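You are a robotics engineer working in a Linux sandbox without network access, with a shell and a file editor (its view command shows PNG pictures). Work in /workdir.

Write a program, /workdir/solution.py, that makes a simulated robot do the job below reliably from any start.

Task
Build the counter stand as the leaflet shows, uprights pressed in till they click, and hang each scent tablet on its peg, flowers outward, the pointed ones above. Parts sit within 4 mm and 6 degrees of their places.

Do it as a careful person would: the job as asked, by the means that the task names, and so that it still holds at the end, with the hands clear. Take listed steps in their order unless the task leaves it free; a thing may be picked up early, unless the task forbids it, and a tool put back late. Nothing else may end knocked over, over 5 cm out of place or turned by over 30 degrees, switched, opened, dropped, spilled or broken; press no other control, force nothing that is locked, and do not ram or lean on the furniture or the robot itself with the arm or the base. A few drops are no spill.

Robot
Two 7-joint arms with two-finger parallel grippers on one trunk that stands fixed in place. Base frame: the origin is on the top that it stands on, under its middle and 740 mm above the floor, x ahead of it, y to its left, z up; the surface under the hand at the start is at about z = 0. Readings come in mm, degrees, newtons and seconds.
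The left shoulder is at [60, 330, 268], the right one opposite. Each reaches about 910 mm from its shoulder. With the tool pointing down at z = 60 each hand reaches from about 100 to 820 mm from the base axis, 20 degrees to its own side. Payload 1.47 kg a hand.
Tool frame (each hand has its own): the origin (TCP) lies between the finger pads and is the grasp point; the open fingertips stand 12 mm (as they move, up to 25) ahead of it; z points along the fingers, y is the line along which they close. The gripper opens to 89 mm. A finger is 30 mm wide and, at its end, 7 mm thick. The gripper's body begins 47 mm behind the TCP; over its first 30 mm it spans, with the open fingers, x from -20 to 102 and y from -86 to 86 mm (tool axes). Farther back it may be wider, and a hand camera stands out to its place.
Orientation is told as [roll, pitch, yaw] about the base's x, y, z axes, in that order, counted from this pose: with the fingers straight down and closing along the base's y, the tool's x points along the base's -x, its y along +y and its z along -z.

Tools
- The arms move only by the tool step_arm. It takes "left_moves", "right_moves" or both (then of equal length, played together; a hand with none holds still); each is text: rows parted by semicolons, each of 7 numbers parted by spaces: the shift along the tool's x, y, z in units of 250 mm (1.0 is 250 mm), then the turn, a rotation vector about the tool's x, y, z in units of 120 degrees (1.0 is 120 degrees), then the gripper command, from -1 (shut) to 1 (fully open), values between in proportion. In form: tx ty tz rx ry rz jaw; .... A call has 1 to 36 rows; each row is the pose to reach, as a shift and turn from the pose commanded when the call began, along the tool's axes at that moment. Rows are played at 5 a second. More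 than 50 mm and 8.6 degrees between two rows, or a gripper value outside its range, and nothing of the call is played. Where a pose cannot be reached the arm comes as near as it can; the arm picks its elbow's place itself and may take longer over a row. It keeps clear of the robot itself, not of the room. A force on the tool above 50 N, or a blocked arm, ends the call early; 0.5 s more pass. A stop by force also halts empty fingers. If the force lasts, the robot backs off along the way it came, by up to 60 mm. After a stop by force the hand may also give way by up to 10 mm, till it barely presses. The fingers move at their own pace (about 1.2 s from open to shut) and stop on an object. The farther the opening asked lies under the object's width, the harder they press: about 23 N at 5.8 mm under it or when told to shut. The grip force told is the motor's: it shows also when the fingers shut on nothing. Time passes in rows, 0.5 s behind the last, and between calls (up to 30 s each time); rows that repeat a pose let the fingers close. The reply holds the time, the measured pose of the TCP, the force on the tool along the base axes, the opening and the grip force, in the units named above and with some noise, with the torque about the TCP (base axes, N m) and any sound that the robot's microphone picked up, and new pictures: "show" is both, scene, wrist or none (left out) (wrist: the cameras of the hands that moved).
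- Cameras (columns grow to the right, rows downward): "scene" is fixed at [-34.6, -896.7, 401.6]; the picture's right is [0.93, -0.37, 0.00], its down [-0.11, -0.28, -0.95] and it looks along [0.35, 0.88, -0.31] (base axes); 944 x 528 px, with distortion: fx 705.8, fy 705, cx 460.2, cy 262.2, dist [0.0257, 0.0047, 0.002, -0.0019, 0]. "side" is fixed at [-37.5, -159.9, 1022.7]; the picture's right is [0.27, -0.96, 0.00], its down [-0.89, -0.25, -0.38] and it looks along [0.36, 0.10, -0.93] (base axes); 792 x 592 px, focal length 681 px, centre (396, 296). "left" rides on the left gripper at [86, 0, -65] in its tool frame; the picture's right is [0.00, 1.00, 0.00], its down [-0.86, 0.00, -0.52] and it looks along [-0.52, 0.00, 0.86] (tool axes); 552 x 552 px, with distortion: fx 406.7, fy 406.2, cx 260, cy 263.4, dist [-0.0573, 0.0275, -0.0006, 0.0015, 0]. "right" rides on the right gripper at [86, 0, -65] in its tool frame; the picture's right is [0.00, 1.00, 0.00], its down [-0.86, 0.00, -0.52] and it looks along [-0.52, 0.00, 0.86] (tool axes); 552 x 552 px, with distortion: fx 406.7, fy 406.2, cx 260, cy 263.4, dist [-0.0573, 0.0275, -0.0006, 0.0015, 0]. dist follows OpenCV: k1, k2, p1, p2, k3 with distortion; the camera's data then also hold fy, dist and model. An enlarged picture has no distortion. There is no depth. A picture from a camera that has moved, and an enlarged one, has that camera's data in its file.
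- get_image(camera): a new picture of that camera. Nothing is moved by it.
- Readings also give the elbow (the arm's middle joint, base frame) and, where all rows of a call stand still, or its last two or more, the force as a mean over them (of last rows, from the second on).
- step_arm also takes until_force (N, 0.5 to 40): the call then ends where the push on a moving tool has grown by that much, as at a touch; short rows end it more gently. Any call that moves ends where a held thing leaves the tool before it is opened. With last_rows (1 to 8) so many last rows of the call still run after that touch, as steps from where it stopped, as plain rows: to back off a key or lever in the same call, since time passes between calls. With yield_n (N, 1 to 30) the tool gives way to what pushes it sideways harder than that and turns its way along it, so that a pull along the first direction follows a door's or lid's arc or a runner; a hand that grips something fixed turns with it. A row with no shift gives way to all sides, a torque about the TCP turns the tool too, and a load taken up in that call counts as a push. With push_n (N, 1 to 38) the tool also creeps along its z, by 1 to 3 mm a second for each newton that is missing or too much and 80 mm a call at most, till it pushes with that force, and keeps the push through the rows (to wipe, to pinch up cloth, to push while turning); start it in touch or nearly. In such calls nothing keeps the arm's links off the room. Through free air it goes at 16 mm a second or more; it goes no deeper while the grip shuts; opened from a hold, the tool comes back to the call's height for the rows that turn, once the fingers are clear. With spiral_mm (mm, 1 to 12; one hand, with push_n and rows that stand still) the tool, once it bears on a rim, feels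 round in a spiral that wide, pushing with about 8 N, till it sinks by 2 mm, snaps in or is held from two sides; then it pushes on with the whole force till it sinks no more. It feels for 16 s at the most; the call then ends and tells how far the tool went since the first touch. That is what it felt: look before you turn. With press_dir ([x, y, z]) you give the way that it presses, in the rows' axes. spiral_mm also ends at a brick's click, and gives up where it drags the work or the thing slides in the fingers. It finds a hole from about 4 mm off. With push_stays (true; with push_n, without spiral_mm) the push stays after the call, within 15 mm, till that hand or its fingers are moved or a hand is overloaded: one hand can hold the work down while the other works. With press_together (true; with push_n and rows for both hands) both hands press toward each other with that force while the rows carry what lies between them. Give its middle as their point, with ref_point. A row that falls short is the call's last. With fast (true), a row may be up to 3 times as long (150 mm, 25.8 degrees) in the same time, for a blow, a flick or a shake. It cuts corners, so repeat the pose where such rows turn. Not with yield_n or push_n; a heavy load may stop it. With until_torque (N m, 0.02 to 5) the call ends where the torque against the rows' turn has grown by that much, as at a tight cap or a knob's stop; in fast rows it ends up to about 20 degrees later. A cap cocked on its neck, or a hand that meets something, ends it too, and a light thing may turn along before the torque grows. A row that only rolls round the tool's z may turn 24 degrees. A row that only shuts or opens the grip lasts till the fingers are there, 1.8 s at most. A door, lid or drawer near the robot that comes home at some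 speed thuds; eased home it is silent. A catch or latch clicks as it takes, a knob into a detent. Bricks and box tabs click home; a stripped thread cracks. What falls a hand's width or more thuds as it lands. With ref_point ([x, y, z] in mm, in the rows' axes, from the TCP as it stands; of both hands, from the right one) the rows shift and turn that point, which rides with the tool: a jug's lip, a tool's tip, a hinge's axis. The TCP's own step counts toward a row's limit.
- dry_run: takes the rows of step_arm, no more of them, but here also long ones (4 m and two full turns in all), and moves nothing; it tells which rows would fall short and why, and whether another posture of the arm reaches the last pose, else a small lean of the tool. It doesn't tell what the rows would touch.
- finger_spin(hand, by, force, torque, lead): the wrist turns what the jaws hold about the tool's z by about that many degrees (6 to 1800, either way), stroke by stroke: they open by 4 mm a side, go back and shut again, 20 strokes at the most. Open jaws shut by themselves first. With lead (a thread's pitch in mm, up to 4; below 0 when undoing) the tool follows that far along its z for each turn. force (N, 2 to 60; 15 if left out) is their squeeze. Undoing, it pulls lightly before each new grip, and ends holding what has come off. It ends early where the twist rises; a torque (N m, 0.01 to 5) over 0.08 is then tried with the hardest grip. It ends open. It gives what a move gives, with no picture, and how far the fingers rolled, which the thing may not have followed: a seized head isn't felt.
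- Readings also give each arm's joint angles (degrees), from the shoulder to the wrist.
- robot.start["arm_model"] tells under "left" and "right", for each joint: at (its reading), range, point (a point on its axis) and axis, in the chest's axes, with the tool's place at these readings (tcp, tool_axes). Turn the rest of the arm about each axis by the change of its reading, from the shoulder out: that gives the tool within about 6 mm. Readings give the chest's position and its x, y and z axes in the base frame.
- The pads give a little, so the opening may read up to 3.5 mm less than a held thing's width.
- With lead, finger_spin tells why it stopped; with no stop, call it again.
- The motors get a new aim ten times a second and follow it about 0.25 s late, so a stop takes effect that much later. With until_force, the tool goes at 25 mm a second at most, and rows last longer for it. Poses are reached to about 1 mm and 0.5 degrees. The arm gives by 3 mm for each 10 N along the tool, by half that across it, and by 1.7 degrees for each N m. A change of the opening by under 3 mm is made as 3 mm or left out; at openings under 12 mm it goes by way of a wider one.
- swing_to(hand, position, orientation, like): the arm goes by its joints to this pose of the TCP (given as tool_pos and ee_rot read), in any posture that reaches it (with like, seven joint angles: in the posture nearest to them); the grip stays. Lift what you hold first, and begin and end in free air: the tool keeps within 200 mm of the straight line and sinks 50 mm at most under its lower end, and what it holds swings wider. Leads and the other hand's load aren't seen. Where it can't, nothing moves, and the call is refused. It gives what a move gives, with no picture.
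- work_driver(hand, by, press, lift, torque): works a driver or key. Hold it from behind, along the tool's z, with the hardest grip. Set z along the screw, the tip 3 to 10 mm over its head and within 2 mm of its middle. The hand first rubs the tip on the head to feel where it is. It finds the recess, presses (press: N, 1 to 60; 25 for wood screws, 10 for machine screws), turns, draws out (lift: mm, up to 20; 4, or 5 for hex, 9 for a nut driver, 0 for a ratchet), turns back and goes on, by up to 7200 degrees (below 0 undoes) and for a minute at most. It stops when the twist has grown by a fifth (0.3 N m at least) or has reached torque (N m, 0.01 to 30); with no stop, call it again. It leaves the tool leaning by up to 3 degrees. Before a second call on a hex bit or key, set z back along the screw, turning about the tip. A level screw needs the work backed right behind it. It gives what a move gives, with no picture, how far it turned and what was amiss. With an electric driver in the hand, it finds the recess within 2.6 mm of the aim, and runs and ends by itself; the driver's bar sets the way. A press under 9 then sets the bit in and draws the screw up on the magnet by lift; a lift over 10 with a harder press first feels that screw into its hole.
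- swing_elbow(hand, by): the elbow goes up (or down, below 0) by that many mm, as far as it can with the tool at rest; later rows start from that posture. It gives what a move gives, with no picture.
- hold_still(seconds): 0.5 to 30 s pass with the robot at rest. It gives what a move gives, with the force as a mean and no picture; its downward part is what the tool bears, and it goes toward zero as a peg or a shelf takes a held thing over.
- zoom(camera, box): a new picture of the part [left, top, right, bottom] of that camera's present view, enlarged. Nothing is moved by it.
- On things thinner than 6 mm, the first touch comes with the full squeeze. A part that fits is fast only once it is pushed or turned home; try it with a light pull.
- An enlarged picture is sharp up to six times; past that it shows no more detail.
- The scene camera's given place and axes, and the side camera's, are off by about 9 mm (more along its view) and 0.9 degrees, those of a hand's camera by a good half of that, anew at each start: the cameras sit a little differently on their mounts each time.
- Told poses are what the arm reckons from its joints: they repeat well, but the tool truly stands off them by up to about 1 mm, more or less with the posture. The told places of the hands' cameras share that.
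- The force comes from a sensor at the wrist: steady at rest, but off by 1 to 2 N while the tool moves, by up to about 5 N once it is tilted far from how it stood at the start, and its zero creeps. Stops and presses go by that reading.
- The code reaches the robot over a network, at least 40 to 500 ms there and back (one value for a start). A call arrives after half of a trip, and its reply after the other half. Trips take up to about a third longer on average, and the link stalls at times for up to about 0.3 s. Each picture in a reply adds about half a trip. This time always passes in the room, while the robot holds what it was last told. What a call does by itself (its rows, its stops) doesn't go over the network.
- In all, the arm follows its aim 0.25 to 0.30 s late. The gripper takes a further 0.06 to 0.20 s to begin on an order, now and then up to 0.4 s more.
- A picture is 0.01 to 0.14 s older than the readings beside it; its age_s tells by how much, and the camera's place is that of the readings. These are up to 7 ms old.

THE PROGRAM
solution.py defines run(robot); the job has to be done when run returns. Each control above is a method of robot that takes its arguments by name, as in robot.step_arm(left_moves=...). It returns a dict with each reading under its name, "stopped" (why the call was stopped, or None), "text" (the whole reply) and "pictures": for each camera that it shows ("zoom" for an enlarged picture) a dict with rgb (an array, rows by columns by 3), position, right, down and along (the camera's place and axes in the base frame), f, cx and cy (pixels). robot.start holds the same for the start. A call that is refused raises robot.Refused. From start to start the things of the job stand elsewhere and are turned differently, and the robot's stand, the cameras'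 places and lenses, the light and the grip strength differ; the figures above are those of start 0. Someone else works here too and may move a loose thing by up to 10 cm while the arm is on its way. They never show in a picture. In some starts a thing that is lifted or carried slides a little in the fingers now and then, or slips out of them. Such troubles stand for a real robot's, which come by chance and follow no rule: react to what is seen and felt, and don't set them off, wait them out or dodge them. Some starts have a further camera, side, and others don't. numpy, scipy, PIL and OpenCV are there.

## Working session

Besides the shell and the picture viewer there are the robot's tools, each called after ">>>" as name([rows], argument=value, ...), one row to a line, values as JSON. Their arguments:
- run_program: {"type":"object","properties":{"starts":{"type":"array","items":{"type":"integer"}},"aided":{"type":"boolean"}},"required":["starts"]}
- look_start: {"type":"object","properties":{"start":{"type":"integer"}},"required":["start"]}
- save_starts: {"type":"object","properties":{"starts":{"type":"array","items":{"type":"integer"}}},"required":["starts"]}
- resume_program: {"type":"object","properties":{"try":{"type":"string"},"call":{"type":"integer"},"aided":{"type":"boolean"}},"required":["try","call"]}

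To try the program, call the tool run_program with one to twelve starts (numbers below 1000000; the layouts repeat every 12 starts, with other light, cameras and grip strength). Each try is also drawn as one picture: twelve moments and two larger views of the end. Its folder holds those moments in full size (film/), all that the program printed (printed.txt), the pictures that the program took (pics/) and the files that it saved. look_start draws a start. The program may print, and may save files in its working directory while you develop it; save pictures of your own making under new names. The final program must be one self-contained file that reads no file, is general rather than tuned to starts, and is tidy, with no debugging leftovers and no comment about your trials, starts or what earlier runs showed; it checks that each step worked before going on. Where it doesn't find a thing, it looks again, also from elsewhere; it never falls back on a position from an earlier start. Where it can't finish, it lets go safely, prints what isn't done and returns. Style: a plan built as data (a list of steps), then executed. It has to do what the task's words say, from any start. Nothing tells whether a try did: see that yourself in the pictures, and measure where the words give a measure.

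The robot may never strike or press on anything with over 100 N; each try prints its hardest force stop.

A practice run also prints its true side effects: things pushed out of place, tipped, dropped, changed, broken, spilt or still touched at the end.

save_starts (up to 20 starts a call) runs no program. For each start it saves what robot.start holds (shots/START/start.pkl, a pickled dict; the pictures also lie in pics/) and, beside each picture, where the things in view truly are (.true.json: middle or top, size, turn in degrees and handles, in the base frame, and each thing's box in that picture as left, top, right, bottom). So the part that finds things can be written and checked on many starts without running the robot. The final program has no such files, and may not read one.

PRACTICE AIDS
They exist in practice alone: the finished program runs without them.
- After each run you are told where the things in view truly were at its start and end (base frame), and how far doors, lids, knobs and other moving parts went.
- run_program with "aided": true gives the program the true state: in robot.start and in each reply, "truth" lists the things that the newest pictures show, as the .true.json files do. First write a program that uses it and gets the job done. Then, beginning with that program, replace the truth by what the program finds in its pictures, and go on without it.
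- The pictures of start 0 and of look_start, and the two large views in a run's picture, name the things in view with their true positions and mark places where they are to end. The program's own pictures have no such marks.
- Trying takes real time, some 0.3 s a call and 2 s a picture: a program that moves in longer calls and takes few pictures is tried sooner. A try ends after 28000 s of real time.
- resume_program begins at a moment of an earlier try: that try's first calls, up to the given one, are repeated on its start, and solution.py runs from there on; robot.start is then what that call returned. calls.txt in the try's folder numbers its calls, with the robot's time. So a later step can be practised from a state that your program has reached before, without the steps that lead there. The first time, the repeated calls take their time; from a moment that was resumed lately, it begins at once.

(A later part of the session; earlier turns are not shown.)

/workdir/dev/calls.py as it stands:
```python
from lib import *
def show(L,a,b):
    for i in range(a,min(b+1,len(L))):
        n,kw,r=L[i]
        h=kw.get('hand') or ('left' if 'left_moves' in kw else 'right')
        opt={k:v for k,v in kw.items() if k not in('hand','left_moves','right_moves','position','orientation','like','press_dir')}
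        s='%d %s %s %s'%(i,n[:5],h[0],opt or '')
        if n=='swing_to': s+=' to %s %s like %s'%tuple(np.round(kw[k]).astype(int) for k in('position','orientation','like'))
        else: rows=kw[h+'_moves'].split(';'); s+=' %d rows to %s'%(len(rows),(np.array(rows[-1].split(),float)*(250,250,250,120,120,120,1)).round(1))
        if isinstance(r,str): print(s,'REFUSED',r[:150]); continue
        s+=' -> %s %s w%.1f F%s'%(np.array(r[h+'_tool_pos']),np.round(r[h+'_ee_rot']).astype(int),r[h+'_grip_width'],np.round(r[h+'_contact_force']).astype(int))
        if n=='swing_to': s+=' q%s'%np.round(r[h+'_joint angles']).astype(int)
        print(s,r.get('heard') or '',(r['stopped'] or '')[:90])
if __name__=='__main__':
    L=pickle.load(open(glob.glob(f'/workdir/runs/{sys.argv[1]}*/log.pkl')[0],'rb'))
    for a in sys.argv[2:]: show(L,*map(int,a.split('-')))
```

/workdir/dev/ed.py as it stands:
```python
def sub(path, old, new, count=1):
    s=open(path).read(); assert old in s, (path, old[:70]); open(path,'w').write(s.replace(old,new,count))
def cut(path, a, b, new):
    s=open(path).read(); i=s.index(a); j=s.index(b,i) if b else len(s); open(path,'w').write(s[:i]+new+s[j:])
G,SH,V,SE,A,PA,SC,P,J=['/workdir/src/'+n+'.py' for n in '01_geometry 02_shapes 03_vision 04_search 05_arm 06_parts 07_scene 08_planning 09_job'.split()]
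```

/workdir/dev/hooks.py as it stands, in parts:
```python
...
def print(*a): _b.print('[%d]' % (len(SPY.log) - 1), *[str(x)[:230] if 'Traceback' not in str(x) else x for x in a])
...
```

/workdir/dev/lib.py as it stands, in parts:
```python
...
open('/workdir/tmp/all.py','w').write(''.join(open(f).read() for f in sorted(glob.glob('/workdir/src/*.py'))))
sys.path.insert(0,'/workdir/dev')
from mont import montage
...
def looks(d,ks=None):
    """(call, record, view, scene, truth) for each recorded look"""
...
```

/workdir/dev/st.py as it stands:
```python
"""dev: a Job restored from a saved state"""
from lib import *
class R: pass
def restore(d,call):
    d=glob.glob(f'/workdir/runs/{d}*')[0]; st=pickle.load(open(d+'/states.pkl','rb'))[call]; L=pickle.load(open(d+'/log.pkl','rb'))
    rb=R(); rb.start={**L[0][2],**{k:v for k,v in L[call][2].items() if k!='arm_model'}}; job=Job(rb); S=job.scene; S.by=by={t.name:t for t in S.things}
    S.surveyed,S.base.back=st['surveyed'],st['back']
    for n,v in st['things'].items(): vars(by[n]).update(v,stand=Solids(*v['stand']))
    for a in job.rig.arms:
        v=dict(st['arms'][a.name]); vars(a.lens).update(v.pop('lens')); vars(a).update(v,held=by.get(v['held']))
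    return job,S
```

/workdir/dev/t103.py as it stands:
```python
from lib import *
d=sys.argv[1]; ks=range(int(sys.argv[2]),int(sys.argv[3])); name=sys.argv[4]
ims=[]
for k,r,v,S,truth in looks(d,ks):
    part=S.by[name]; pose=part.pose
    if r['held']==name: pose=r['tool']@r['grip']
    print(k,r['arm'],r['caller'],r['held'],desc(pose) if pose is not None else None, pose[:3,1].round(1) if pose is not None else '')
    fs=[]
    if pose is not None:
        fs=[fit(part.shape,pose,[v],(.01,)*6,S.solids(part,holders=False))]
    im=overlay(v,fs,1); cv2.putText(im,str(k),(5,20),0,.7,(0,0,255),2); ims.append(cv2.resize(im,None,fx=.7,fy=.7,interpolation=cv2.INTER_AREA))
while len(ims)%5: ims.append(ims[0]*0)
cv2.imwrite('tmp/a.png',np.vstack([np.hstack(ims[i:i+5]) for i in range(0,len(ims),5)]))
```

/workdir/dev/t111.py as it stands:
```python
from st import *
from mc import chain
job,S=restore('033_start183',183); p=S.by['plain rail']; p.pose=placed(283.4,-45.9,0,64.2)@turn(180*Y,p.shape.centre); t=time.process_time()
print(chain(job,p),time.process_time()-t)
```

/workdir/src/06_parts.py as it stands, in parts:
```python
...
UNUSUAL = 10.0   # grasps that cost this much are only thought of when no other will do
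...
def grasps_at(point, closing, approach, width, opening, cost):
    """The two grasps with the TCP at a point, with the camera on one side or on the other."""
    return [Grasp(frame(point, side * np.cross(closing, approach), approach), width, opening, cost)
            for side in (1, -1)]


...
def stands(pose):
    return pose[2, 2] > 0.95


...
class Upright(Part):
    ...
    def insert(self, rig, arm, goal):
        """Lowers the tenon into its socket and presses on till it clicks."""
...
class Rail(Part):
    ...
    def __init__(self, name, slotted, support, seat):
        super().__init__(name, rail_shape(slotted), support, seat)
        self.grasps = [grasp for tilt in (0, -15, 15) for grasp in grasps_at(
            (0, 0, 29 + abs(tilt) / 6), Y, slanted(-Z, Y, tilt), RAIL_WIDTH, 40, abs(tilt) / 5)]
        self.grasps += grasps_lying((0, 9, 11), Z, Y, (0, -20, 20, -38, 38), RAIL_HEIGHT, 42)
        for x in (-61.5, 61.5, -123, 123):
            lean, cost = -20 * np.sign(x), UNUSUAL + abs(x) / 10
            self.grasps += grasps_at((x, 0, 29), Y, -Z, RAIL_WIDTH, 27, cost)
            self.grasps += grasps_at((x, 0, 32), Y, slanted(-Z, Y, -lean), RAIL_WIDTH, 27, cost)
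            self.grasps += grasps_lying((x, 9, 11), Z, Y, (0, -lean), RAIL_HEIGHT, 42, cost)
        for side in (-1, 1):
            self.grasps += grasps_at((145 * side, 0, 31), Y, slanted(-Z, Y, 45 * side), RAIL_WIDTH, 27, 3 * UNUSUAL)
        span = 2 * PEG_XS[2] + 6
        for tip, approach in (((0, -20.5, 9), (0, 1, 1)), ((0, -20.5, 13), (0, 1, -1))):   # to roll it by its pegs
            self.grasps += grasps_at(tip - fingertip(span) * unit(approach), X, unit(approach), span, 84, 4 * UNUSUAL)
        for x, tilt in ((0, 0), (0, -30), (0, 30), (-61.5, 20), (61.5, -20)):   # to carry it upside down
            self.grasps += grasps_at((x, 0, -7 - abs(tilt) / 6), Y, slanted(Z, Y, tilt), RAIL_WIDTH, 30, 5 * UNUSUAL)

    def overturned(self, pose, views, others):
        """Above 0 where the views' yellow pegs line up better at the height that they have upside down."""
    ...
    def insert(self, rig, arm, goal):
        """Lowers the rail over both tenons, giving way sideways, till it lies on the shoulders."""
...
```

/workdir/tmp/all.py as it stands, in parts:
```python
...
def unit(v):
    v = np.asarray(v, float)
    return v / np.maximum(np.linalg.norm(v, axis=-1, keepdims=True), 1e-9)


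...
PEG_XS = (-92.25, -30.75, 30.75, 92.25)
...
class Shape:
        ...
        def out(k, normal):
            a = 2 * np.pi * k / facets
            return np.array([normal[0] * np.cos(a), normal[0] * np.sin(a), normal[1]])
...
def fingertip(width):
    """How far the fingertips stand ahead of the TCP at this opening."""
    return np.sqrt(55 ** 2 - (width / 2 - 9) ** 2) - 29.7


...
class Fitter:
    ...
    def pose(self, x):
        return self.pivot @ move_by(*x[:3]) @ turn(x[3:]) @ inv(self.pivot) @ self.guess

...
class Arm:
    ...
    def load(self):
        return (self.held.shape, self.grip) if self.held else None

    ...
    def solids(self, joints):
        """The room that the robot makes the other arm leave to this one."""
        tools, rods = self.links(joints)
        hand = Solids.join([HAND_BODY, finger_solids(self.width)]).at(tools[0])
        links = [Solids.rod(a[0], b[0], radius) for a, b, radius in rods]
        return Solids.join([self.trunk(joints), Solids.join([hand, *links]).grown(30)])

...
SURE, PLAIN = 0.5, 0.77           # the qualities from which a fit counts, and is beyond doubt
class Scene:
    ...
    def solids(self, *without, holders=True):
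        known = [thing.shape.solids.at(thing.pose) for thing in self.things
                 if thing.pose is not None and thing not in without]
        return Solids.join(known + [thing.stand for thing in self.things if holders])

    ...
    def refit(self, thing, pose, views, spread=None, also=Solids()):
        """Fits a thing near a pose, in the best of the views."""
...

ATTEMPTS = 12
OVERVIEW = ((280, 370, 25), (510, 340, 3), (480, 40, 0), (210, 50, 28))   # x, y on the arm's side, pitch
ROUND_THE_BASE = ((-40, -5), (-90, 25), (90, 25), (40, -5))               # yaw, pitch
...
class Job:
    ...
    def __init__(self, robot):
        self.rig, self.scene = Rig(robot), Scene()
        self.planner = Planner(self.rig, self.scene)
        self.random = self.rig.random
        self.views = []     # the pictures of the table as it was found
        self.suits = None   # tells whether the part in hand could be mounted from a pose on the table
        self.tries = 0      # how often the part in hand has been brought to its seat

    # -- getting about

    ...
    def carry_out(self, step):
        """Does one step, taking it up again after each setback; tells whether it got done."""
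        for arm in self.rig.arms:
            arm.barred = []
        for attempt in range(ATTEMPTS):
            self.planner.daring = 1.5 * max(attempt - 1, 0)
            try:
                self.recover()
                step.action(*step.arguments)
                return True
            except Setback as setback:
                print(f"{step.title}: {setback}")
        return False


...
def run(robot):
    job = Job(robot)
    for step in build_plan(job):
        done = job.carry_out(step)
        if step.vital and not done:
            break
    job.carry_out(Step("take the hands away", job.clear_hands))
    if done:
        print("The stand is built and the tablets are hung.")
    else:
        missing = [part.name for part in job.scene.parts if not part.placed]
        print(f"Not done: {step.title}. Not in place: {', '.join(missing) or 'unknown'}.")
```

```bash
cd /workdir && export OMP_NUM_THREADS=1; python3 dev/calls.py 034_start183 22-105 | cut -c1-170 | head -90;  python3 dev/t103.py 034_start183 14 105 "plain rail" | cut -c1-110
```

```text
22 swing l  to [274 -67 182] [  0 -30  64] like [ 72  16   0 105 -20  82 -37] -> [274.4 -67.2 182. ] [  0 -30  64] w30.8 F[0 0 0] q[ 69  16   3 105 -21  83 -36]  
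23 step_ l {'show': 'wrist'} 1 rows to [ 0.   0.   0.   0.   0.   0.  -0.3] -> [274.1 -67.  182.1] [  0 -30  64] w30.8 F[0 0 0]  
24 step_ l  5 rows to [54.8  1.6 94.9  1.6 -0.4 -1.  -0.3] -> [272.6 -66.1  72.8] [ -2 -30  66] w30.8 F[0 0 0]  
25 step_ l {'show': 'wrist'} 1 rows to [ 0.   0.   0.   0.   0.   0.  -0.3] -> [272.7 -66.1  72.7] [ -2 -30  65] w30.8 F[0 0 0]  
26 step_ l {'until_force': 8} 11 rows to [ 0.  -0.1 43.6 -0.8  0.3  0.6 -0.3] -> [283.2 -46.9  35.3] [ -1 -30  64] w30.8 F[ 0 -1 -1]  
27 step_ l  2 rows to [ 0.  0.  0.  0.  0.  0. -1.] -> [283.2 -46.9  35.1] [ -1 -30  64] w17.9 F[0 0 0]  
28 step_ l {'until_force': 25} 7 rows to [-17.5  -0.  -30.3   0.    0.    0.   -1. ] -> [283.2 -47.   69.8] [ -1 -30  64] w17.9 F[ 0 -1 -2]  
29 step_ l  5 rows to [-55.   -0.1 -95.3   0.    0.    0.   -1. ] -> [281.5 -46.3 180.5] [ -1 -30  64] w17.9 F[ 0 -1 -2]  
30 swing l  to [210  60 194] [  0 -30 180] like [ 45 -13   0 137  21  79  37] -> [210.2  59.9 193.7] [   0  -30 -180] w17.9 F[ 0 -1 -2] q[ 45 -13   0 137  21  79  37]  
31 step_ l  5 rows to [55.   0.  95.3  0.   0.   0.  -1. ] -> [209.4  60.   83.8] [  0 -30 180] w17.9 F[ 0 -1 -1]  
32 step_ l {'show': 'wrist'} 1 rows to [ 0.  0.  0.  0.  0.  0. -1.] -> [209.3  60.   84.1] [  0 -30 180] w17.9 F[ 0 -1 -1]  
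33 step_ l {'until_force': 5} 11 rows to [21.1  0.2 36.1  0.1 -0.3  0.3 -1. ] -> [210.2  59.3  42.2] [  0 -30 180] w17.9 F[ 0 -1 -1]  
34 step_ l {'until_force': 2.5} 12 rows to [ 6.  -0.  10.4  0.   0.   0.  -1. ] -> [210.   59.3  35.3] [   0  -30 -180] w17.9 F[0 0 0]  stopped in row 10 (left hand): the
35 step_ l  2 rows to [ 0.   0.   0.   0.   0.   0.  -0.2] -> [210.1  59.3  35.3] [   0  -30 -180] w34.5 F[ 0 -1 -1]  
36 step_ l  12 rows to [ -55.     0.  -140.8    0.     0.    -0.    -0.2] -> [233.3  59.8 184.6] [   0  -30 -180] w34.5 F[ 0 -1 -1]  
37 step_ l {'show': 'wrist'} 1 rows to [ 0.   0.   0.   0.   0.   0.  -0.2] -> [233.5  59.6 184.5] [   0  -30 -180] w34.5 F[ 0 -1  0]  
38 step_ r  2 rows to [0.  0.  0.  0.  0.  0.  0.9] -> [ -36.9 -860.1  400.4] [ -7 -16  -6] w84.4 F[-1  0  0]  
39 swing l  to [268  60 334] [   0  -30 -180] like [ 40  -9  -2 109  18 103  39] -> [268.9  59.8 334.5] [   0  -30 -180] w34.5 F[ 0 -1  0] q[ 39  -8  -1 109  19 103  39] 
40 swing l  to [468 507 329] [ -7 -16 -86] like [-60   5  32  95   9  94  65] -> [467.7 507.8 328.5] [ -7 -16 -86] w34.5 F[ 0 -1 -1] q[-61   5  33  95   9  94  65]  
41 swing l  to [298 765 350] [ -1 -14 -40] like [-110   11   48   87    5   89   77] -> [296.8 764.8 350.3] [ -2 -14 -40] w34.5 F[ 0 -1  0] q[-109   11   47   87    5   9
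42 swing l  to [-36 860 401] [  7 -16   6] like [-160   18   65   80    0   85   90] -> [-36.  860.1 401.3] [  7 -16   6] w34.5 F[ 0 -1 -1] q[-156   16   59   80    3   8
43 swing r  to [ 329 -681  496] [-4  2 70] like [-83  -2  29  75   2 103  57] -> [ 329.6 -680.4  496.5] [-4  2 70] w84.4 F[0 0 0] q[-96  -3  41  75   3 102  56]  
44 swing r  to [ 335 -380  611] [ -4   9 143] like [-10 -20   0  70   0 120  26] -> [ 334.3 -380.6  611.3] [ -4   9 143] w84.4 F[0 0 0] q[-10 -20   0  70   0 120  26]  
45 swing r  to [ 436 -111  410] [  11  -16 -158] like [ 26  11  11  72 -10 115  10] -> [ 435.9 -109.7  409.9] [  11  -16 -157] w84.4 F[-1  0  0] q[ 25  11  12  72 -10 116
46 swing r  to [209 112 158] [  0 -43 -90] like [ 62  42  22  73 -20 111  -5] -> [210.1 111.3 157.8] [  0 -44 -90] w84.4 F[-2  0  0] q[ 62  42  22  73 -20 111  -5]  
47 step_ r {'show': 'wrist'} 1 rows to [0.  0.  0.  0.  0.  0.  0.9] -> [209.3 111.8 157.8] [  0 -44 -90] w84.4 F[-2  0  0]  
48 step_ r  5 rows to [77.4  0.2 78.7  0.1 -1.1  0.2  0.9] -> [209.  114.   47.8] [  0 -45 -90] w84.4 F[-2 -1  0]  
49 step_ r {'show': 'wrist'} 1 rows to [0.  0.  0.  0.  0.  0.  0.9] -> [208.9 113.5  47.9] [  0 -45 -90] w84.4 F[-2 -1  0]  
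50 step_ r {'until_force': 8} 7 rows to [ 1.   0.3 26.6  0.1  0.3  0.4  0.9] -> [209.9  96.1  28.3] [  0 -44 -90] w84.4 F[-2 -1  0]  
51 step_ r  2 rows to [ 0.  0.  0.  0.  0.  0. -1.] -> [209.8  96.3  28.4] [  0 -44 -90] w68.8 F[-2 -1  0]  
52 step_ r {'until_force': 25} 7 rows to [-24.1  -0.1 -25.4   0.    0.    0.   -1. ] -> [209.5  96.9  63. ] [  0 -44 -90] w68.8 F[-2 -1 -1]  
53 step_ r  5 rows to [-75.6  -0.4 -79.9   0.    0.    0.   -1. ] -> [208.5  97.9 173.3] [  0 -44 -90] w68.8 F[-2  0 -1]  
54 step_ r  6 rows to [ 0.  0.  0.  0.  0.  0. -1.] -> [208.6  98.  173.1] [  0 -44 -90] w68.8 F[-2  0 -1]  
55 step_ r  6 rows to [ 0.  0.  0.  0.  0.  0. -1.] -> [208.6  98.  173.1] [  0 -44 -90] w68.8 F[-2 -1 -1]  
56 swing r  to [251 -41 203] [  0  45 -45] like [  30  -15    0  144   46   72 -128] -> [251.3 -41.3 203.1] [  0  45 -45] w68.8 F[ 1  0 -1] q[  31  -16    0  144   46   7
57 step_ r  5 rows to [-77.8  -0.   77.8   0.    0.    0.   -1. ] -> [251.2 -40.9  92.3] [  0  45 -45] w68.8 F[ 1  0 -1]  
58 step_ r {'show': 'wrist'} 1 rows to [ 0.  0.  0.  0.  0.  0. -1.] -> [250.9 -41.6  93.2] [  0  45 -45] w68.8 F[ 1  0 -1]  
59 step_ r  6 rows to [ 0.  0.  0.  0.  0.  0. -1.] -> [250.8 -41.6  93.2] [  0  45 -45] w68.8 F[ 1  0 -1]  
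60 step_ r  9 rows to [ 77.8   0.  -77.8   0.    0.    0.   -1. ] -> [250.8 -41.6 203.6] [  0  45 -45] w68.8 F[ 1  0 -1]  
61 swing r  to [250 -42 314] [  0  45 -45] like [  29  -23   -1  133   42   87 -116] -> [250.6 -41.8 313.3] [  0  45 -45] w68.8 F[ 1  0 -1] q[  30  -23   -1  133   42   8
62 swing r  to [249  30 214] [  0  34 180] like [ 77 -16   0 142 -42  54 103] REFUSED it found no way there; nothing moved
63 swing r  to [258 -68 214] [  -1   -8 -121] like [ 53 -19  -1 137   0  71  -7] REFUSED it found no way there; nothing moved
64 swing r  to [244 -64 247] [-22  10 -87] like [ 42 -21  -1 135  21  79 -61] -> [243.9 -63.4 247.7] [-22  10 -87] w68.8 F[ 0  0 -1] q[ 41 -21   0 135  21  79 -61]  
65 swing r  to [258 -68 214] [  -1   -8 -121] like [ 53 -19  -1 137   0  71  -7] -> [258.1 -66.8 214.2] [  -1   -8 -120] w68.8 F[ 0  0 -1] q[ 52 -20   1 138   1  70  -7] 
66 swing r  to [249  30 214] [  0  34 180] like [ 77 -16   0 142 -42  54 103] -> [248.1  29.9 214.9] [   0   34 -180] w68.8 F[ 0  0 -1] q[ 74 -16   3 142 -41  54 102]  
67 step_ r  5 rows to [-61.6   0.4  91.1   0.    0.    0.   -1. ] -> [248.   29.8 104.2] [   0   34 -180] w68.8 F[-1  0 -1]  
68 step_ r {'show': 'wrist'} 1 rows to [ 0.  0.  0.  0.  0.  0. -1.] -> [248.2  30.  104.2] [  0  34 180] w68.8 F[ 0  0 -1]  
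69 step_ r {'until_force': 5} 11 rows to [-23.2   0.1  34.8   0.    0.1   0.   -1. ] -> [248.8  30.   62.7] [   0   34 -180] w68.8 F[-1  0 -1]  
70 step_ r {'until_force': 2.5} 12 rows to [-6.7  0.   9.9  0.   0.   0.  -1. ] -> [249.2  29.8  51. ] [  0  34 180] w68.8 F[-1  0 -1]  
71 step_ r  2 rows to [0.  0.  0.  0.  0.  0.  0.9] -> [249.2  29.9  50.9] [  0  34 180] w84.8 F[0 0 0]  
72 step_ r  10 rows to [  61.6   -0.4 -107.8   -0.    -0.     0.     0.9] -> [239.4  29.6 174. ] [  0  34 180] w84.8 F[0 0 0]  
73 step_ r {'show': 'wrist'} 1 rows to [0.  0.  0.  0.  0.  0.  0.9] -> [239.4  29.8 173.8] [  0  34 180] w84.8 F[0 0 0]  
74 step_ r  2 rows to [ 0.   0.   0.   0.   0.   0.  -0.1] -> [239.4  29.8 173.8] [  0  34 180] w42.4 F[ 0  0 -1]  
75 swing r  to [269   2 192] [  1  20 -90] like [ 54 -23   0 152  19  36 -50] -> [268.9   1.4 192.1] [  1  20 -90] w42.4 F[1 0 0] q[ 54 -24   0 152  18  36 -50]  
76 step_ r {'show': 'wrist'} 1 rows to [ 0.   0.   0.   0.   0.   0.  -0.1] -> [268.9   1.4 192.1] [  1  20 -90] w42.4 F[1 0 0]  
77 step_ r  5 rows to [-36.9  -1.8 103.6   0.2  -0.3  -0.1  -0.1] -> [269.5   2.6  81.6] [  1  20 -90] w42.4 F[1 0 0]  
78 step_ r {'show': 'wrist'} 1 rows to [ 0.   0.   0.   0.   0.   0.  -0.1] -> [269.2   2.5  81.9] [  1  20 -90] w42.4 F[1 0 0]  
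79 step_ r {'until_force': 8} 13 rows to [-0.8  0.2 54.6 -0.3 -0.8 -0.2 -0.1] -> [270.   20.6  30.5] [  1  19 -89] w42.4 F[1 0 0]  
80 step_ r  2 rows to [ 0.  0.  0.  0.  0.  0. -1.] -> [269.8  20.7  30.8] [  1  19 -90] w22.0 F[1 0 0]  
81 step_ r {'until_force': 25} 8 rows to [ 12.1   0.6 -32.8   0.    0.    0.   -1. ] -> [269.7  20.9  65.7] [  1  19 -90] w22.0 F[ 1  0 -1]  
82 step_ r  5 rows to [  37.9    2.  -103.2    0.     0.     0.    -1. ] -> [270.1  22.6 176.1] [  1  19 -90] w22.0 F[ 1  0 -1]  
83 swing r  to [320 -68 178] [ 35  -9 -87] like [ 62 -22  -1 154 -51  47   0] -> [320.3 -67.7 178.2] [ 36  -9 -87] w22.0 F[-1  0 -2] q[ 61 -22  -1 154 -50  47   0]  
84 swing r  to [380 -21 328] [ 90   0 -76] like [  66  -27   -1  159 -118   62   48] -> [379.1 -21.9 327.9] [ 90   0 -76] w22.0 F[-1  0 -1] q[  65  -28    0  159 -118   6
85 swing r  to [380 -21 278] [ 90   0 -76] like [  67  -19    0  161 -121   68   58] -> [379.6 -21.3 277.7] [ 90   0 -76] w22.0 F[-1  0 -1] q[  65  -19    2  161 -121   6
86 step_ r {'show': 'wrist'} 1 rows to [ 0.  0.  0.  0.  0.  0. -1.] -> [379.7 -21.4 277.8] [ 90   0 -76] w22.0 F[-1  0 -1]  
87 step_ r  5 rows to [  -0.1 -109.9    0.3   -0.2   -0.2    0.1   -1. ] -> [379.3 -20.8 168.1] [ 90   0 -76] w22.0 F[-1  1 -2]  
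88 step_ r {'until_force': 8.0} 6 rows to [ -0.1 -30.   -0.1   0.    0.    0.   -1. ] -> [380.  -21.6 138.1] [ 90   0 -76] w22.0 F[-1  1 -1]  
89 step_ r {'show': 'wrist'} 1 rows to [ 0.  0.  0.  0.  0.  0. -1.] -> [380.  -21.5 138. ] [ 90   0 -76] w22.0 F[-1  0 -1]  
90 step_ r {'until_force': 8.0} 1 rows to [ 0.5 -0.6 -0.4 -0.2 -0.1  0.1 -1. ] -> [379.1 -21.  137.8] [ 90   0 -76] w22.0 F[-1  1 -2]  
91 step_ r {'until_force': 9, 'yield_n': 2} 19 rows to [ -0.1 -28.5  -0.1   0.    0.    0.   -1. ] -> [378.9 -21.9 112.2] [ 91   0 -76] w22.0 F[-3 -2  6]  
92 step_ r  2 rows to [ 0.   0.   0.   0.   0.   0.  -0.1] -> [378.8 -21.9 112.2] [ 91   0 -76] w37.6 F[-1  1 -1]  
93 step_ r  12 rows to [ -0.  110.  -55.3   0.   -0.   -0.   -0.1] -> [325.1 -35.2 217.9] [ 90   0 -76] w37.6 F[-1  0  0]  
94 step_ r {'show': 'wrist'} 1 rows to [ 0.   0.   0.   0.   0.   0.  -0.1] -> [324.9 -34.9 218.7] [ 91   0 -76] w37.6 F[-1  0  0]  
95 step_ r  2 rows to [ 0.   0.   0.   0.   0.   0.  -0.1] -> [324.9 -35.  218.9] [ 90   0 -76] w40.8 F[-1  0 -1]  
96 swing r  to [360 -35 369] [ 91   0 -76] like [  64  -38    3  160 -111   58   39] -> [359.8 -35.  369.1] [ 90   0 -77] w40.8 F[-1  0 -1] q[  62  -38    4  160 -110   5
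97 swing r  to [504  32 334] [  50  -15 -101] like [ 55   8   2 103 -56  69  -8] -> [504.2  31.8 333.5] [  50  -15 -101] w40.8 F[-2  0  0] q[ 56   8   0 103 -55  69  -8] 
98 swing r  to [546 167 167] [  0   0 -79] like [ 46  54   0  46   0  80 -56] -> [545.4 167.3 166.6] [  0   0 -78] w40.8 F[0 0 0] q[ 45  54   1  46  -1  80 -55]  
99 step_ r {'show': 'wrist'} 1 rows to [ 0.   0.   0.   0.   0.   0.  -0.1] -> [545.7 167.1 167.2] [  0   0 -79] w40.8 F[0 0 0]  
100 step_ r  5 rows to [ -0.4  -0.6 110.    0.1   0.1  -0.2  -0.1] -> [546.1 166.6  57.5] [  0   0 -79] w40.8 F[0 0 0]  
101 step_ r {'show': 'wrist'} 1 rows to [ 0.   0.   0.   0.   0.   0.  -0.1] -> [545.8 166.3  57. ] [  0   0 -79] w40.8 F[0 0 0]  
102 step_ r {'until_force': 8} 7 rows to [ 0.2 -0.3 27.5  0.1  0.1 -0.1 -0.1] -> [545.6 166.3  29.3] [  0   0 -79] w40.8 F[ 0 -1  0]  
103 step_ r  2 rows to [ 0.  0.  0.  0.  0.  0. -1.] -> [545.6 166.4  29.4] [  0   0 -78] w17.9 F[0 0 1]  
104 step_ r {'until_force': 25} 7 rows to [ -0.   0. -35.   0.   0.   0.  -1.] -> [545.3 166.1  64.5] [  0   0 -78] w17.9 F[ 0  0 -1]  
105 step_ r  5 rows to [  -0.1    0.1 -110.     0.     0.     0.    -1. ] -> [545.4 166.  174.3] [  0   0 -78] w17.9 F[ 0  0 -1]  
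16 left views_of None None 
18 left views_of None None 
20 left views_of None None 
23 left sight_part None [284.27 -46.41  20.75] yaw -115.88 tilt 179.96 [-0.9  0.4 -0. ]
25 left sight_part None [283.78 -45.93  21.33] yaw -115.82 tilt 178.26 [-0.9  0.4 -0. ]
32 left set_down plain rail [209.32  60.02  72.1 ] yaw -0.05 tilt 179.87 [-0. -1. -0.]
37 left sight_part None [210.  60.  22.] yaw -0.00 tilt 180.00 [-0. -1.  0.]
47 right sight_part None [209.59  59.17  22.59] yaw 0.23 tilt 178.43 [ 0. -1. -0.]
49 right sight_part None [209.03  60.29  23.26] yaw 0.01 tilt 179.64 [ 0. -1. -0.]
58 right set_down plain rail [247.49 -38.32  58.97] yaw 45.04 tilt 90.00 [-0. -0. -1.]
68 right set_down plain rail [258.21  30.07  58.89] yaw -89.85 tilt 90.28 [-0. -0. -1.]
73 right sight_part None [259.  30.   9.] yaw -90.00 tilt 90.00 [ 0. -0. -1.]
76 right sight_part None [259.32  29.48   8.45] yaw -89.93 tilt 88.95 [ 0.  0. -1.]
78 right sight_part None [259.74  29.66   8.23] yaw -89.92 tilt 88.97 [ 0. -0. -1.]
86 right seat plain rail [402.   -14.96 266.8 ] yaw -95.80 tilt 0.10 [ 1.  -0.1 -0. ]
89 right seat plain rail [401.93 -15.21 126.94] yaw -95.64 tilt 0.17 [ 1.  -0.1 -0. ]
94 right seat None [400.96 -15.79 101.53] yaw -96.12 tilt 0.84 [ 1.  -0.1  0. ]
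99 right sight_part None [402.01 -14.94 101.91] yaw -95.81 tilt 0.07 [ 1.  -0.1  0. ]
101 right sight_part None [402.01 -14.94 101.91] yaw -95.81 tilt 0.07 [ 1.  -0.1  0. ]
```

View /workdir/tmp/a.png

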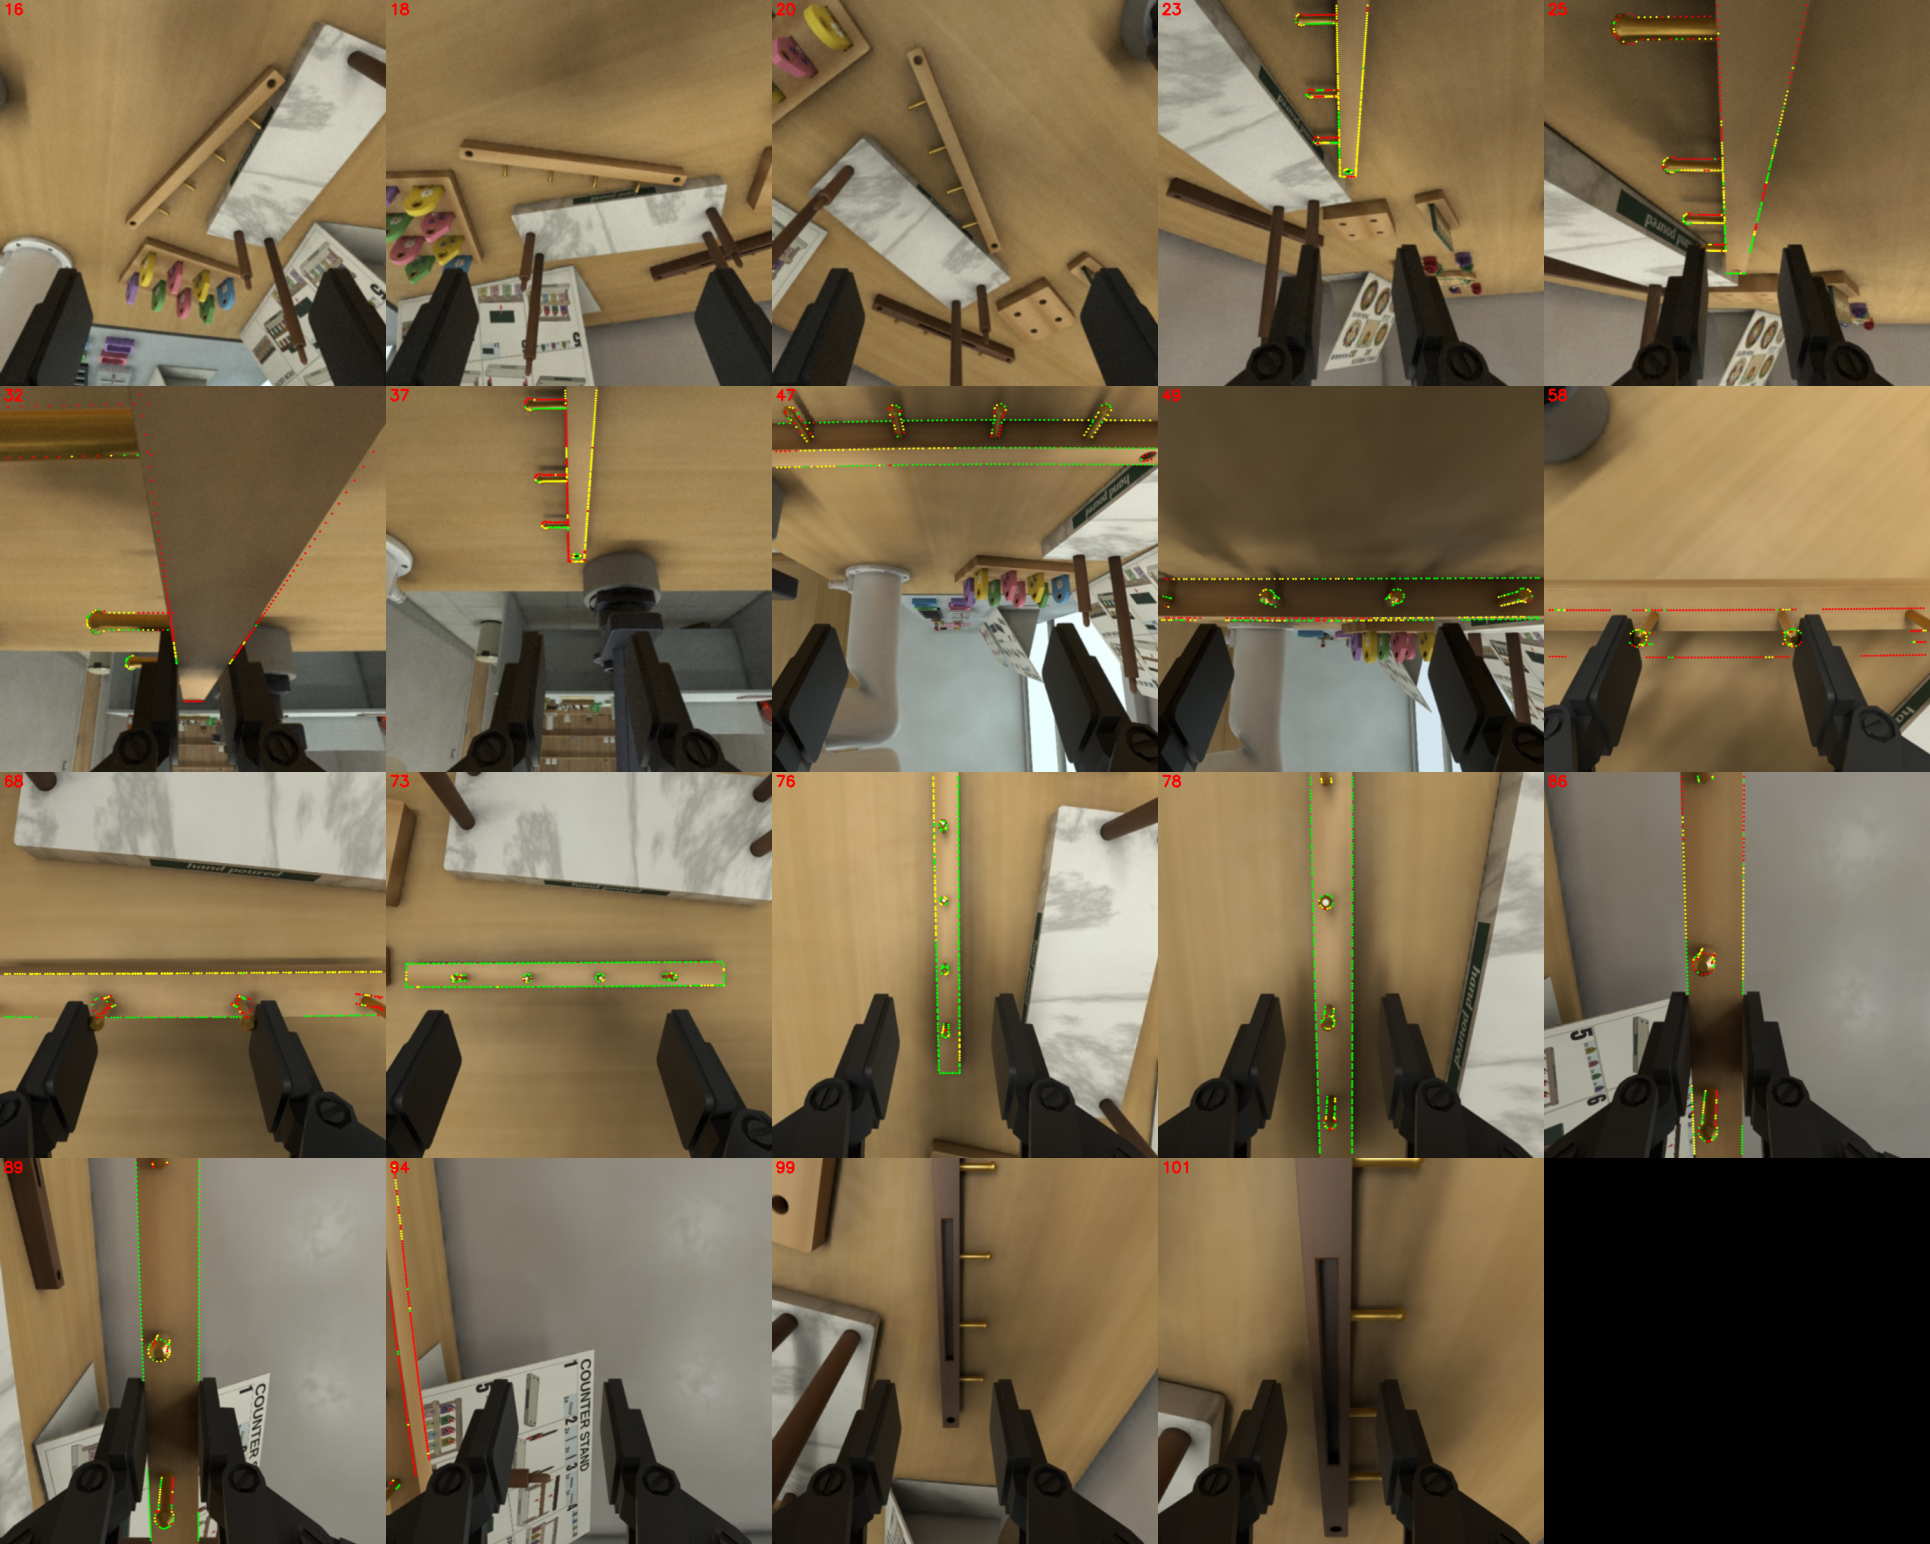

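```bash
cd /workdir && export OMP_NUM_THREADS=1 && cat > tmp/e.py <<'EOF'
import sys; sys.path.insert(0,'/workdir/dev')
from ed import *
cut(PA,'''        span = 2 * PEG_XS[2] + 6''','''        for x, tilt in ((0, 0), (0, -30)''','''        span, slant = 2 * PEG_XS[2] + 6, unit(Y + Z)   # by the middle pegs, to roll it from its head onto its back
        self.grasps += grasps_at((0, -20.5, 9) - fingertip(span) * slant, X, slant, span, 84, 4 * UNUSUAL)
''')
sub(J,'ATTEMPTS = 12\n','ATTEMPTS, PATIENCE = 12, 50   # the setbacks to put up with in one step, and in the whole job\n')
sub(J,'''        self.tries = 0      # how often the part in hand has been brought to its seat
''','''        self.tries = 0      # how often the part in hand has been brought to its seat
        self.setbacks = 0
''')
sub(J,'''                print(f"{step.title}: {setback}")
''','''                self.setbacks += 1
                print(f"{step.title}: {setback}")
''')
sub(J,'if step.vital and not done:','if not done and (step.vital or job.setbacks > PATIENCE):')
EOF
python3 tmp/e.py; cat > dev/t113.py <<'EOF'
from lib import *
runs=sorted(glob.glob('/workdir/runs/0[23][0-9]_*'))[::-1][1:50]; out=[]
for d in runs:
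    try: rec=pickle.load(open(d+'/rec.pkl','rb'))
    except Exception: continue
    name=d.split('/')[-1]; ks=[k for k,r in rec.items() if r['caller']=='sight_part' and 'rail' in r['part']]
    for k,r,v,S,_ in looks(name,ks):
        p=S.by[r['part']]
        if p.pose is None or not stands(p.pose) or p.pose[2,3]>30: continue
        f=S.refit(p,p.pose,[v])
        if f.quality>SURE: out.append((round(p.overturned(f.pose,[v],S.solids(p,holders=False)),2),name,k))
out.sort(reverse=True); print(len(out),out[:10])
EOF
(python3 dev/t113.py > tmp/o1.txt & python3 dev/t111.py > tmp/o2.txt; wait); cat tmp/o1.txt tmp/o2.txt; grep -c "^\[[0-9]*\] [a-z].*: " runs/0[23]*/printed.txt | sort -t: -k2 -n -r | head -5; awk 'length>120{print FILENAME": "FNR": "length}' src/*.py
```

```text
192 [(np.float64(0.71), '033_start183', 183), (np.float64(0.68), '033_start183', 196), (np.float64(0.43), '033_start183', 181), (np.float64(0.38), '033_start183', 194), (np.float64(0.03), '025_start152', 160), (np.float64(0.02), '028_start166', 163), (np.float64(0.01), '026_start156', 15), (np.float64(-0.02), '024_start144', 160), (np.float64(-0.02), '023_start143', 141), (np.float64(-0.03), '024_start146', 171)]
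['l57', 'lie', 'l56', 'lie', 'l56', 'lie', 'l56', 'lie', 'LOOP'] 149.651054396
runs/033_start183/printed.txt:78
runs/029_start173/printed.txt:36
runs/023_start142/printed.txt:36
runs/020_start129/printed.txt:24
runs/025_start158/printed.txt:15
```

```bash
cd /workdir && export OMP_NUM_THREADS=1 && sed -i 's/RAIL_WIDTH, 30, 5 \* UNUSUAL)/RAIL_WIDTH, 30, 9 * UNUSUAL)/' src/06_parts.py && (python3 dev/mc.py r1 2 1 > tmp/o1.txt; python3 dev/mc.py r1 10 1 >> tmp/o1.txt & python3 dev/t111.py > tmp/o2.txt; wait); cat tmp/o1.txt tmp/o2.txt
```

```text
r1 2 start22 plain rail [175.  68.  11.] gap 31 r53 lie r9 ok 38s
r1 10 start21 slotted rail [598. 167.  11.] gap 40 l53 lie l7 ok 30s
['l57', 'lie', 'r53', 'lie', 'r11', 'ok'] 84.36295354
```

```bash
cd /workdir && cat src/*.py > solution.py && python3 -m py_compile solution.py && cp -r src tmp/src_2243 && sed -n 1,40p solution.py && sed -n '/^class Rail/,/^class Tablet/p' solution.py && grep -n "open(\|pickle\|truth\|print(" solution.py
```

```text
"""Builds the counter stand and hangs the scent tablets on it.

Every part has a small edge model that is fitted to the hand cameras' pictures:
where it stands, how it sits in the fingers, and where it has come to rest. Arm
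moves are simulated against these models before they are played. The job itself
is the list of steps in build_plan. Lengths are in mm, angles in degrees,
and poses are 4 x 4 matrices in the robot's base frame.
"""
import contextlib
import copy
import functools
import itertools
from dataclasses import dataclass, field

import cv2
import numpy as np
from scipy.optimize import least_squares
from scipy.sparse.csgraph import dijkstra
from scipy.spatial.transform import Rotation

X, Y, Z = np.eye(3)
HANDS = ("left", "right")


# ---------------------------------------------------------------- geometry

def move_by(x=0.0, y=0.0, z=0.0):
    pose = np.eye(4)
    pose[:3, 3] = x, y, z
    return pose


def turn(rotvec, about=(0, 0, 0)):
    """A turn by a rotation vector in degrees, about a point."""
    pose = np.eye(4)
    pose[:3, :3] = cv2.Rodrigues(np.radians(np.asarray(rotvec, float)))[0]
    pose[:3, 3] = about - pose[:3, :3] @ about
    return pose


class Rail(Part):
    rests = (move_by(0, 11, 9) @ turn(90 * X) @ turn(180 * Z), move_by(0, 0, RAIL_HEIGHT) @ turn(180 * Y))
    play = (6, 6, 0.7, 0.2, 0.2, 1.5)
    way_in = (55 * Z, (TOP_TENON + 5) * Z, 0 * Z)
    release = 16.0
    slack = (1, 1, 7, 1, 2, 0.4)
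    tolerance = (3.0, 1.5)
    PEG_STRIPS = np.array([[[(x, y, z) for x in np.arange(-14, 14.1, 0.5)] for z in (PEG_Z, RAIL_HEIGHT - PEG_Z)]
                           for y in range(-13, -33, -2)])   # across a peg, upright and upside down

    def __init__(self, name, slotted, support, seat):
        super().__init__(name, rail_shape(slotted), support, seat)
        self.grasps = [grasp for tilt in (0, -15, 15) for grasp in grasps_at(
            (0, 0, 29 + abs(tilt) / 6), Y, slanted(-Z, Y, tilt), RAIL_WIDTH, 40, abs(tilt) / 5)]
        self.grasps += grasps_lying((0, 9, 11), Z, Y, (0, -20, 20, -38, 38), RAIL_HEIGHT, 42)
        for x in (-61.5, 61.5, -123, 123):
            lean, cost = -20 * np.sign(x), UNUSUAL + abs(x) / 10
            self.grasps += grasps_at((x, 0, 29), Y, -Z, RAIL_WIDTH, 27, cost)
            self.grasps += grasps_at((x, 0, 32), Y, slanted(-Z, Y, -lean), RAIL_WIDTH, 27, cost)
            self.grasps += grasps_lying((x, 9, 11), Z, Y, (0, -lean), RAIL_HEIGHT, 42, cost)
        for side in (-1, 1):
            self.grasps += grasps_at((145 * side, 0, 31), Y, slanted(-Z, Y, 45 * side), RAIL_WIDTH, 27, 3 * UNUSUAL)
        span, slant = 2 * PEG_XS[2] + 6, unit(Y + Z)   # by the middle pegs, to roll it from its head onto its back
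        self.grasps += grasps_at((0, -20.5, 9) - fingertip(span) * slant, X, slant, span, 84, 4 * UNUSUAL)
        for x, tilt in ((0, 0), (0, -30), (0, 30), (-61.5, 20), (61.5, -20)):   # to carry it upside down
            self.grasps += grasps_at((x, 0, -7 - abs(tilt) / 6), Y, slanted(Z, Y, tilt), RAIL_WIDTH, 30, 9 * UNUSUAL)

    def overturned(self, pose, views, others):
        """Above 0 where the views' yellow pegs line up better at the height that they have upside down."""
        lined_up = np.full(self.PEG_STRIPS.shape[1:3], 1e-3)
        others = Solids.join([others, Solids.box((-150, -9, 0), (150, 9, RAIL_HEIGHT)).at(pose)])
        for view, x in itertools.product(views, PEG_XS):
            blinds = Solids.join([others, view.blinds])
            strips = [view.project(strip) for strip in carry(pose, self.PEG_STRIPS + x * X)
                      if view.inside(view.project(core := strip[:, 14:-14:4].reshape(-1, 3))).all()
                      and not blinds.hides(core, view.eye, margin=1).any()]
            if len(strips) > 2:
                colours = np.mean([view.sample(view.smooth, pixels) for pixels in strips], 0) + 6
                yellow = np.log(colours[..., 1] / colours[..., 2])
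                yellow = np.maximum(yellow - np.median(yellow, 1, keepdims=True), 1e-3) ** 2
                lined_up += yellow / yellow.sum(1, keepdims=True)
        upright, upside_down = cv2.GaussianBlur(lined_up, (0, 1), 2).max(1)
        return np.log(upside_down / upright)

    def oriented(self, pose, views, others):
        """A rail that may have fallen is told from one on its head by the height of its pegs."""
        if self.last_seen is None or abs(pose[2, 2]) < 0.9 or self.centre(pose)[2] > 45:
            return pose
        needed = 0.2 if len(views) == 1 else 0.15 * pose[2, 2] * self.last_seen[2, 2]
        return pose @ turn(180 * Y, self.shape.centre) if self.overturned(pose, views, others) > needed else pose

    def insert(self, rig, arm, goal):
        """Lowers the rail over both tenons, giving way sideways, till it lies on the shoulders."""
        for push in range(4):
            height = self.short_of(arm, goal)[2]
            if push == 2 and height > TOP_TENON - 3.5:
                self.feel_for_hole(rig, arm, 8)
            elif height > 7:
                rig.glide(arm, shifted(arm.aim, -(height + 3) * Z), step=1.5, until_force=9, yield_n=2)
        if self.short_of(arm, goal)[2] > TOP_TENON - 6:
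            raise Setback("the rail didn't go over the tenons")


class Tablet(Part):
1858:        def is_open(shift):
2209:                    print(f"the {arm.held.name} has slipped from the fingers")
2315:                print(f"{step.title}: {setback}")
2353:        print("The stand is built and the tablets are hung.")
2356:        print(f"Not done: {step.title}. Not in place: {', '.join(missing) or 'unknown'}.")
```

```bash
cd /workdir && grep -l Traceback runs/*/printed.txt
```

```text
runs/007_start1/printed.txt
runs/007_start2/printed.txt
```

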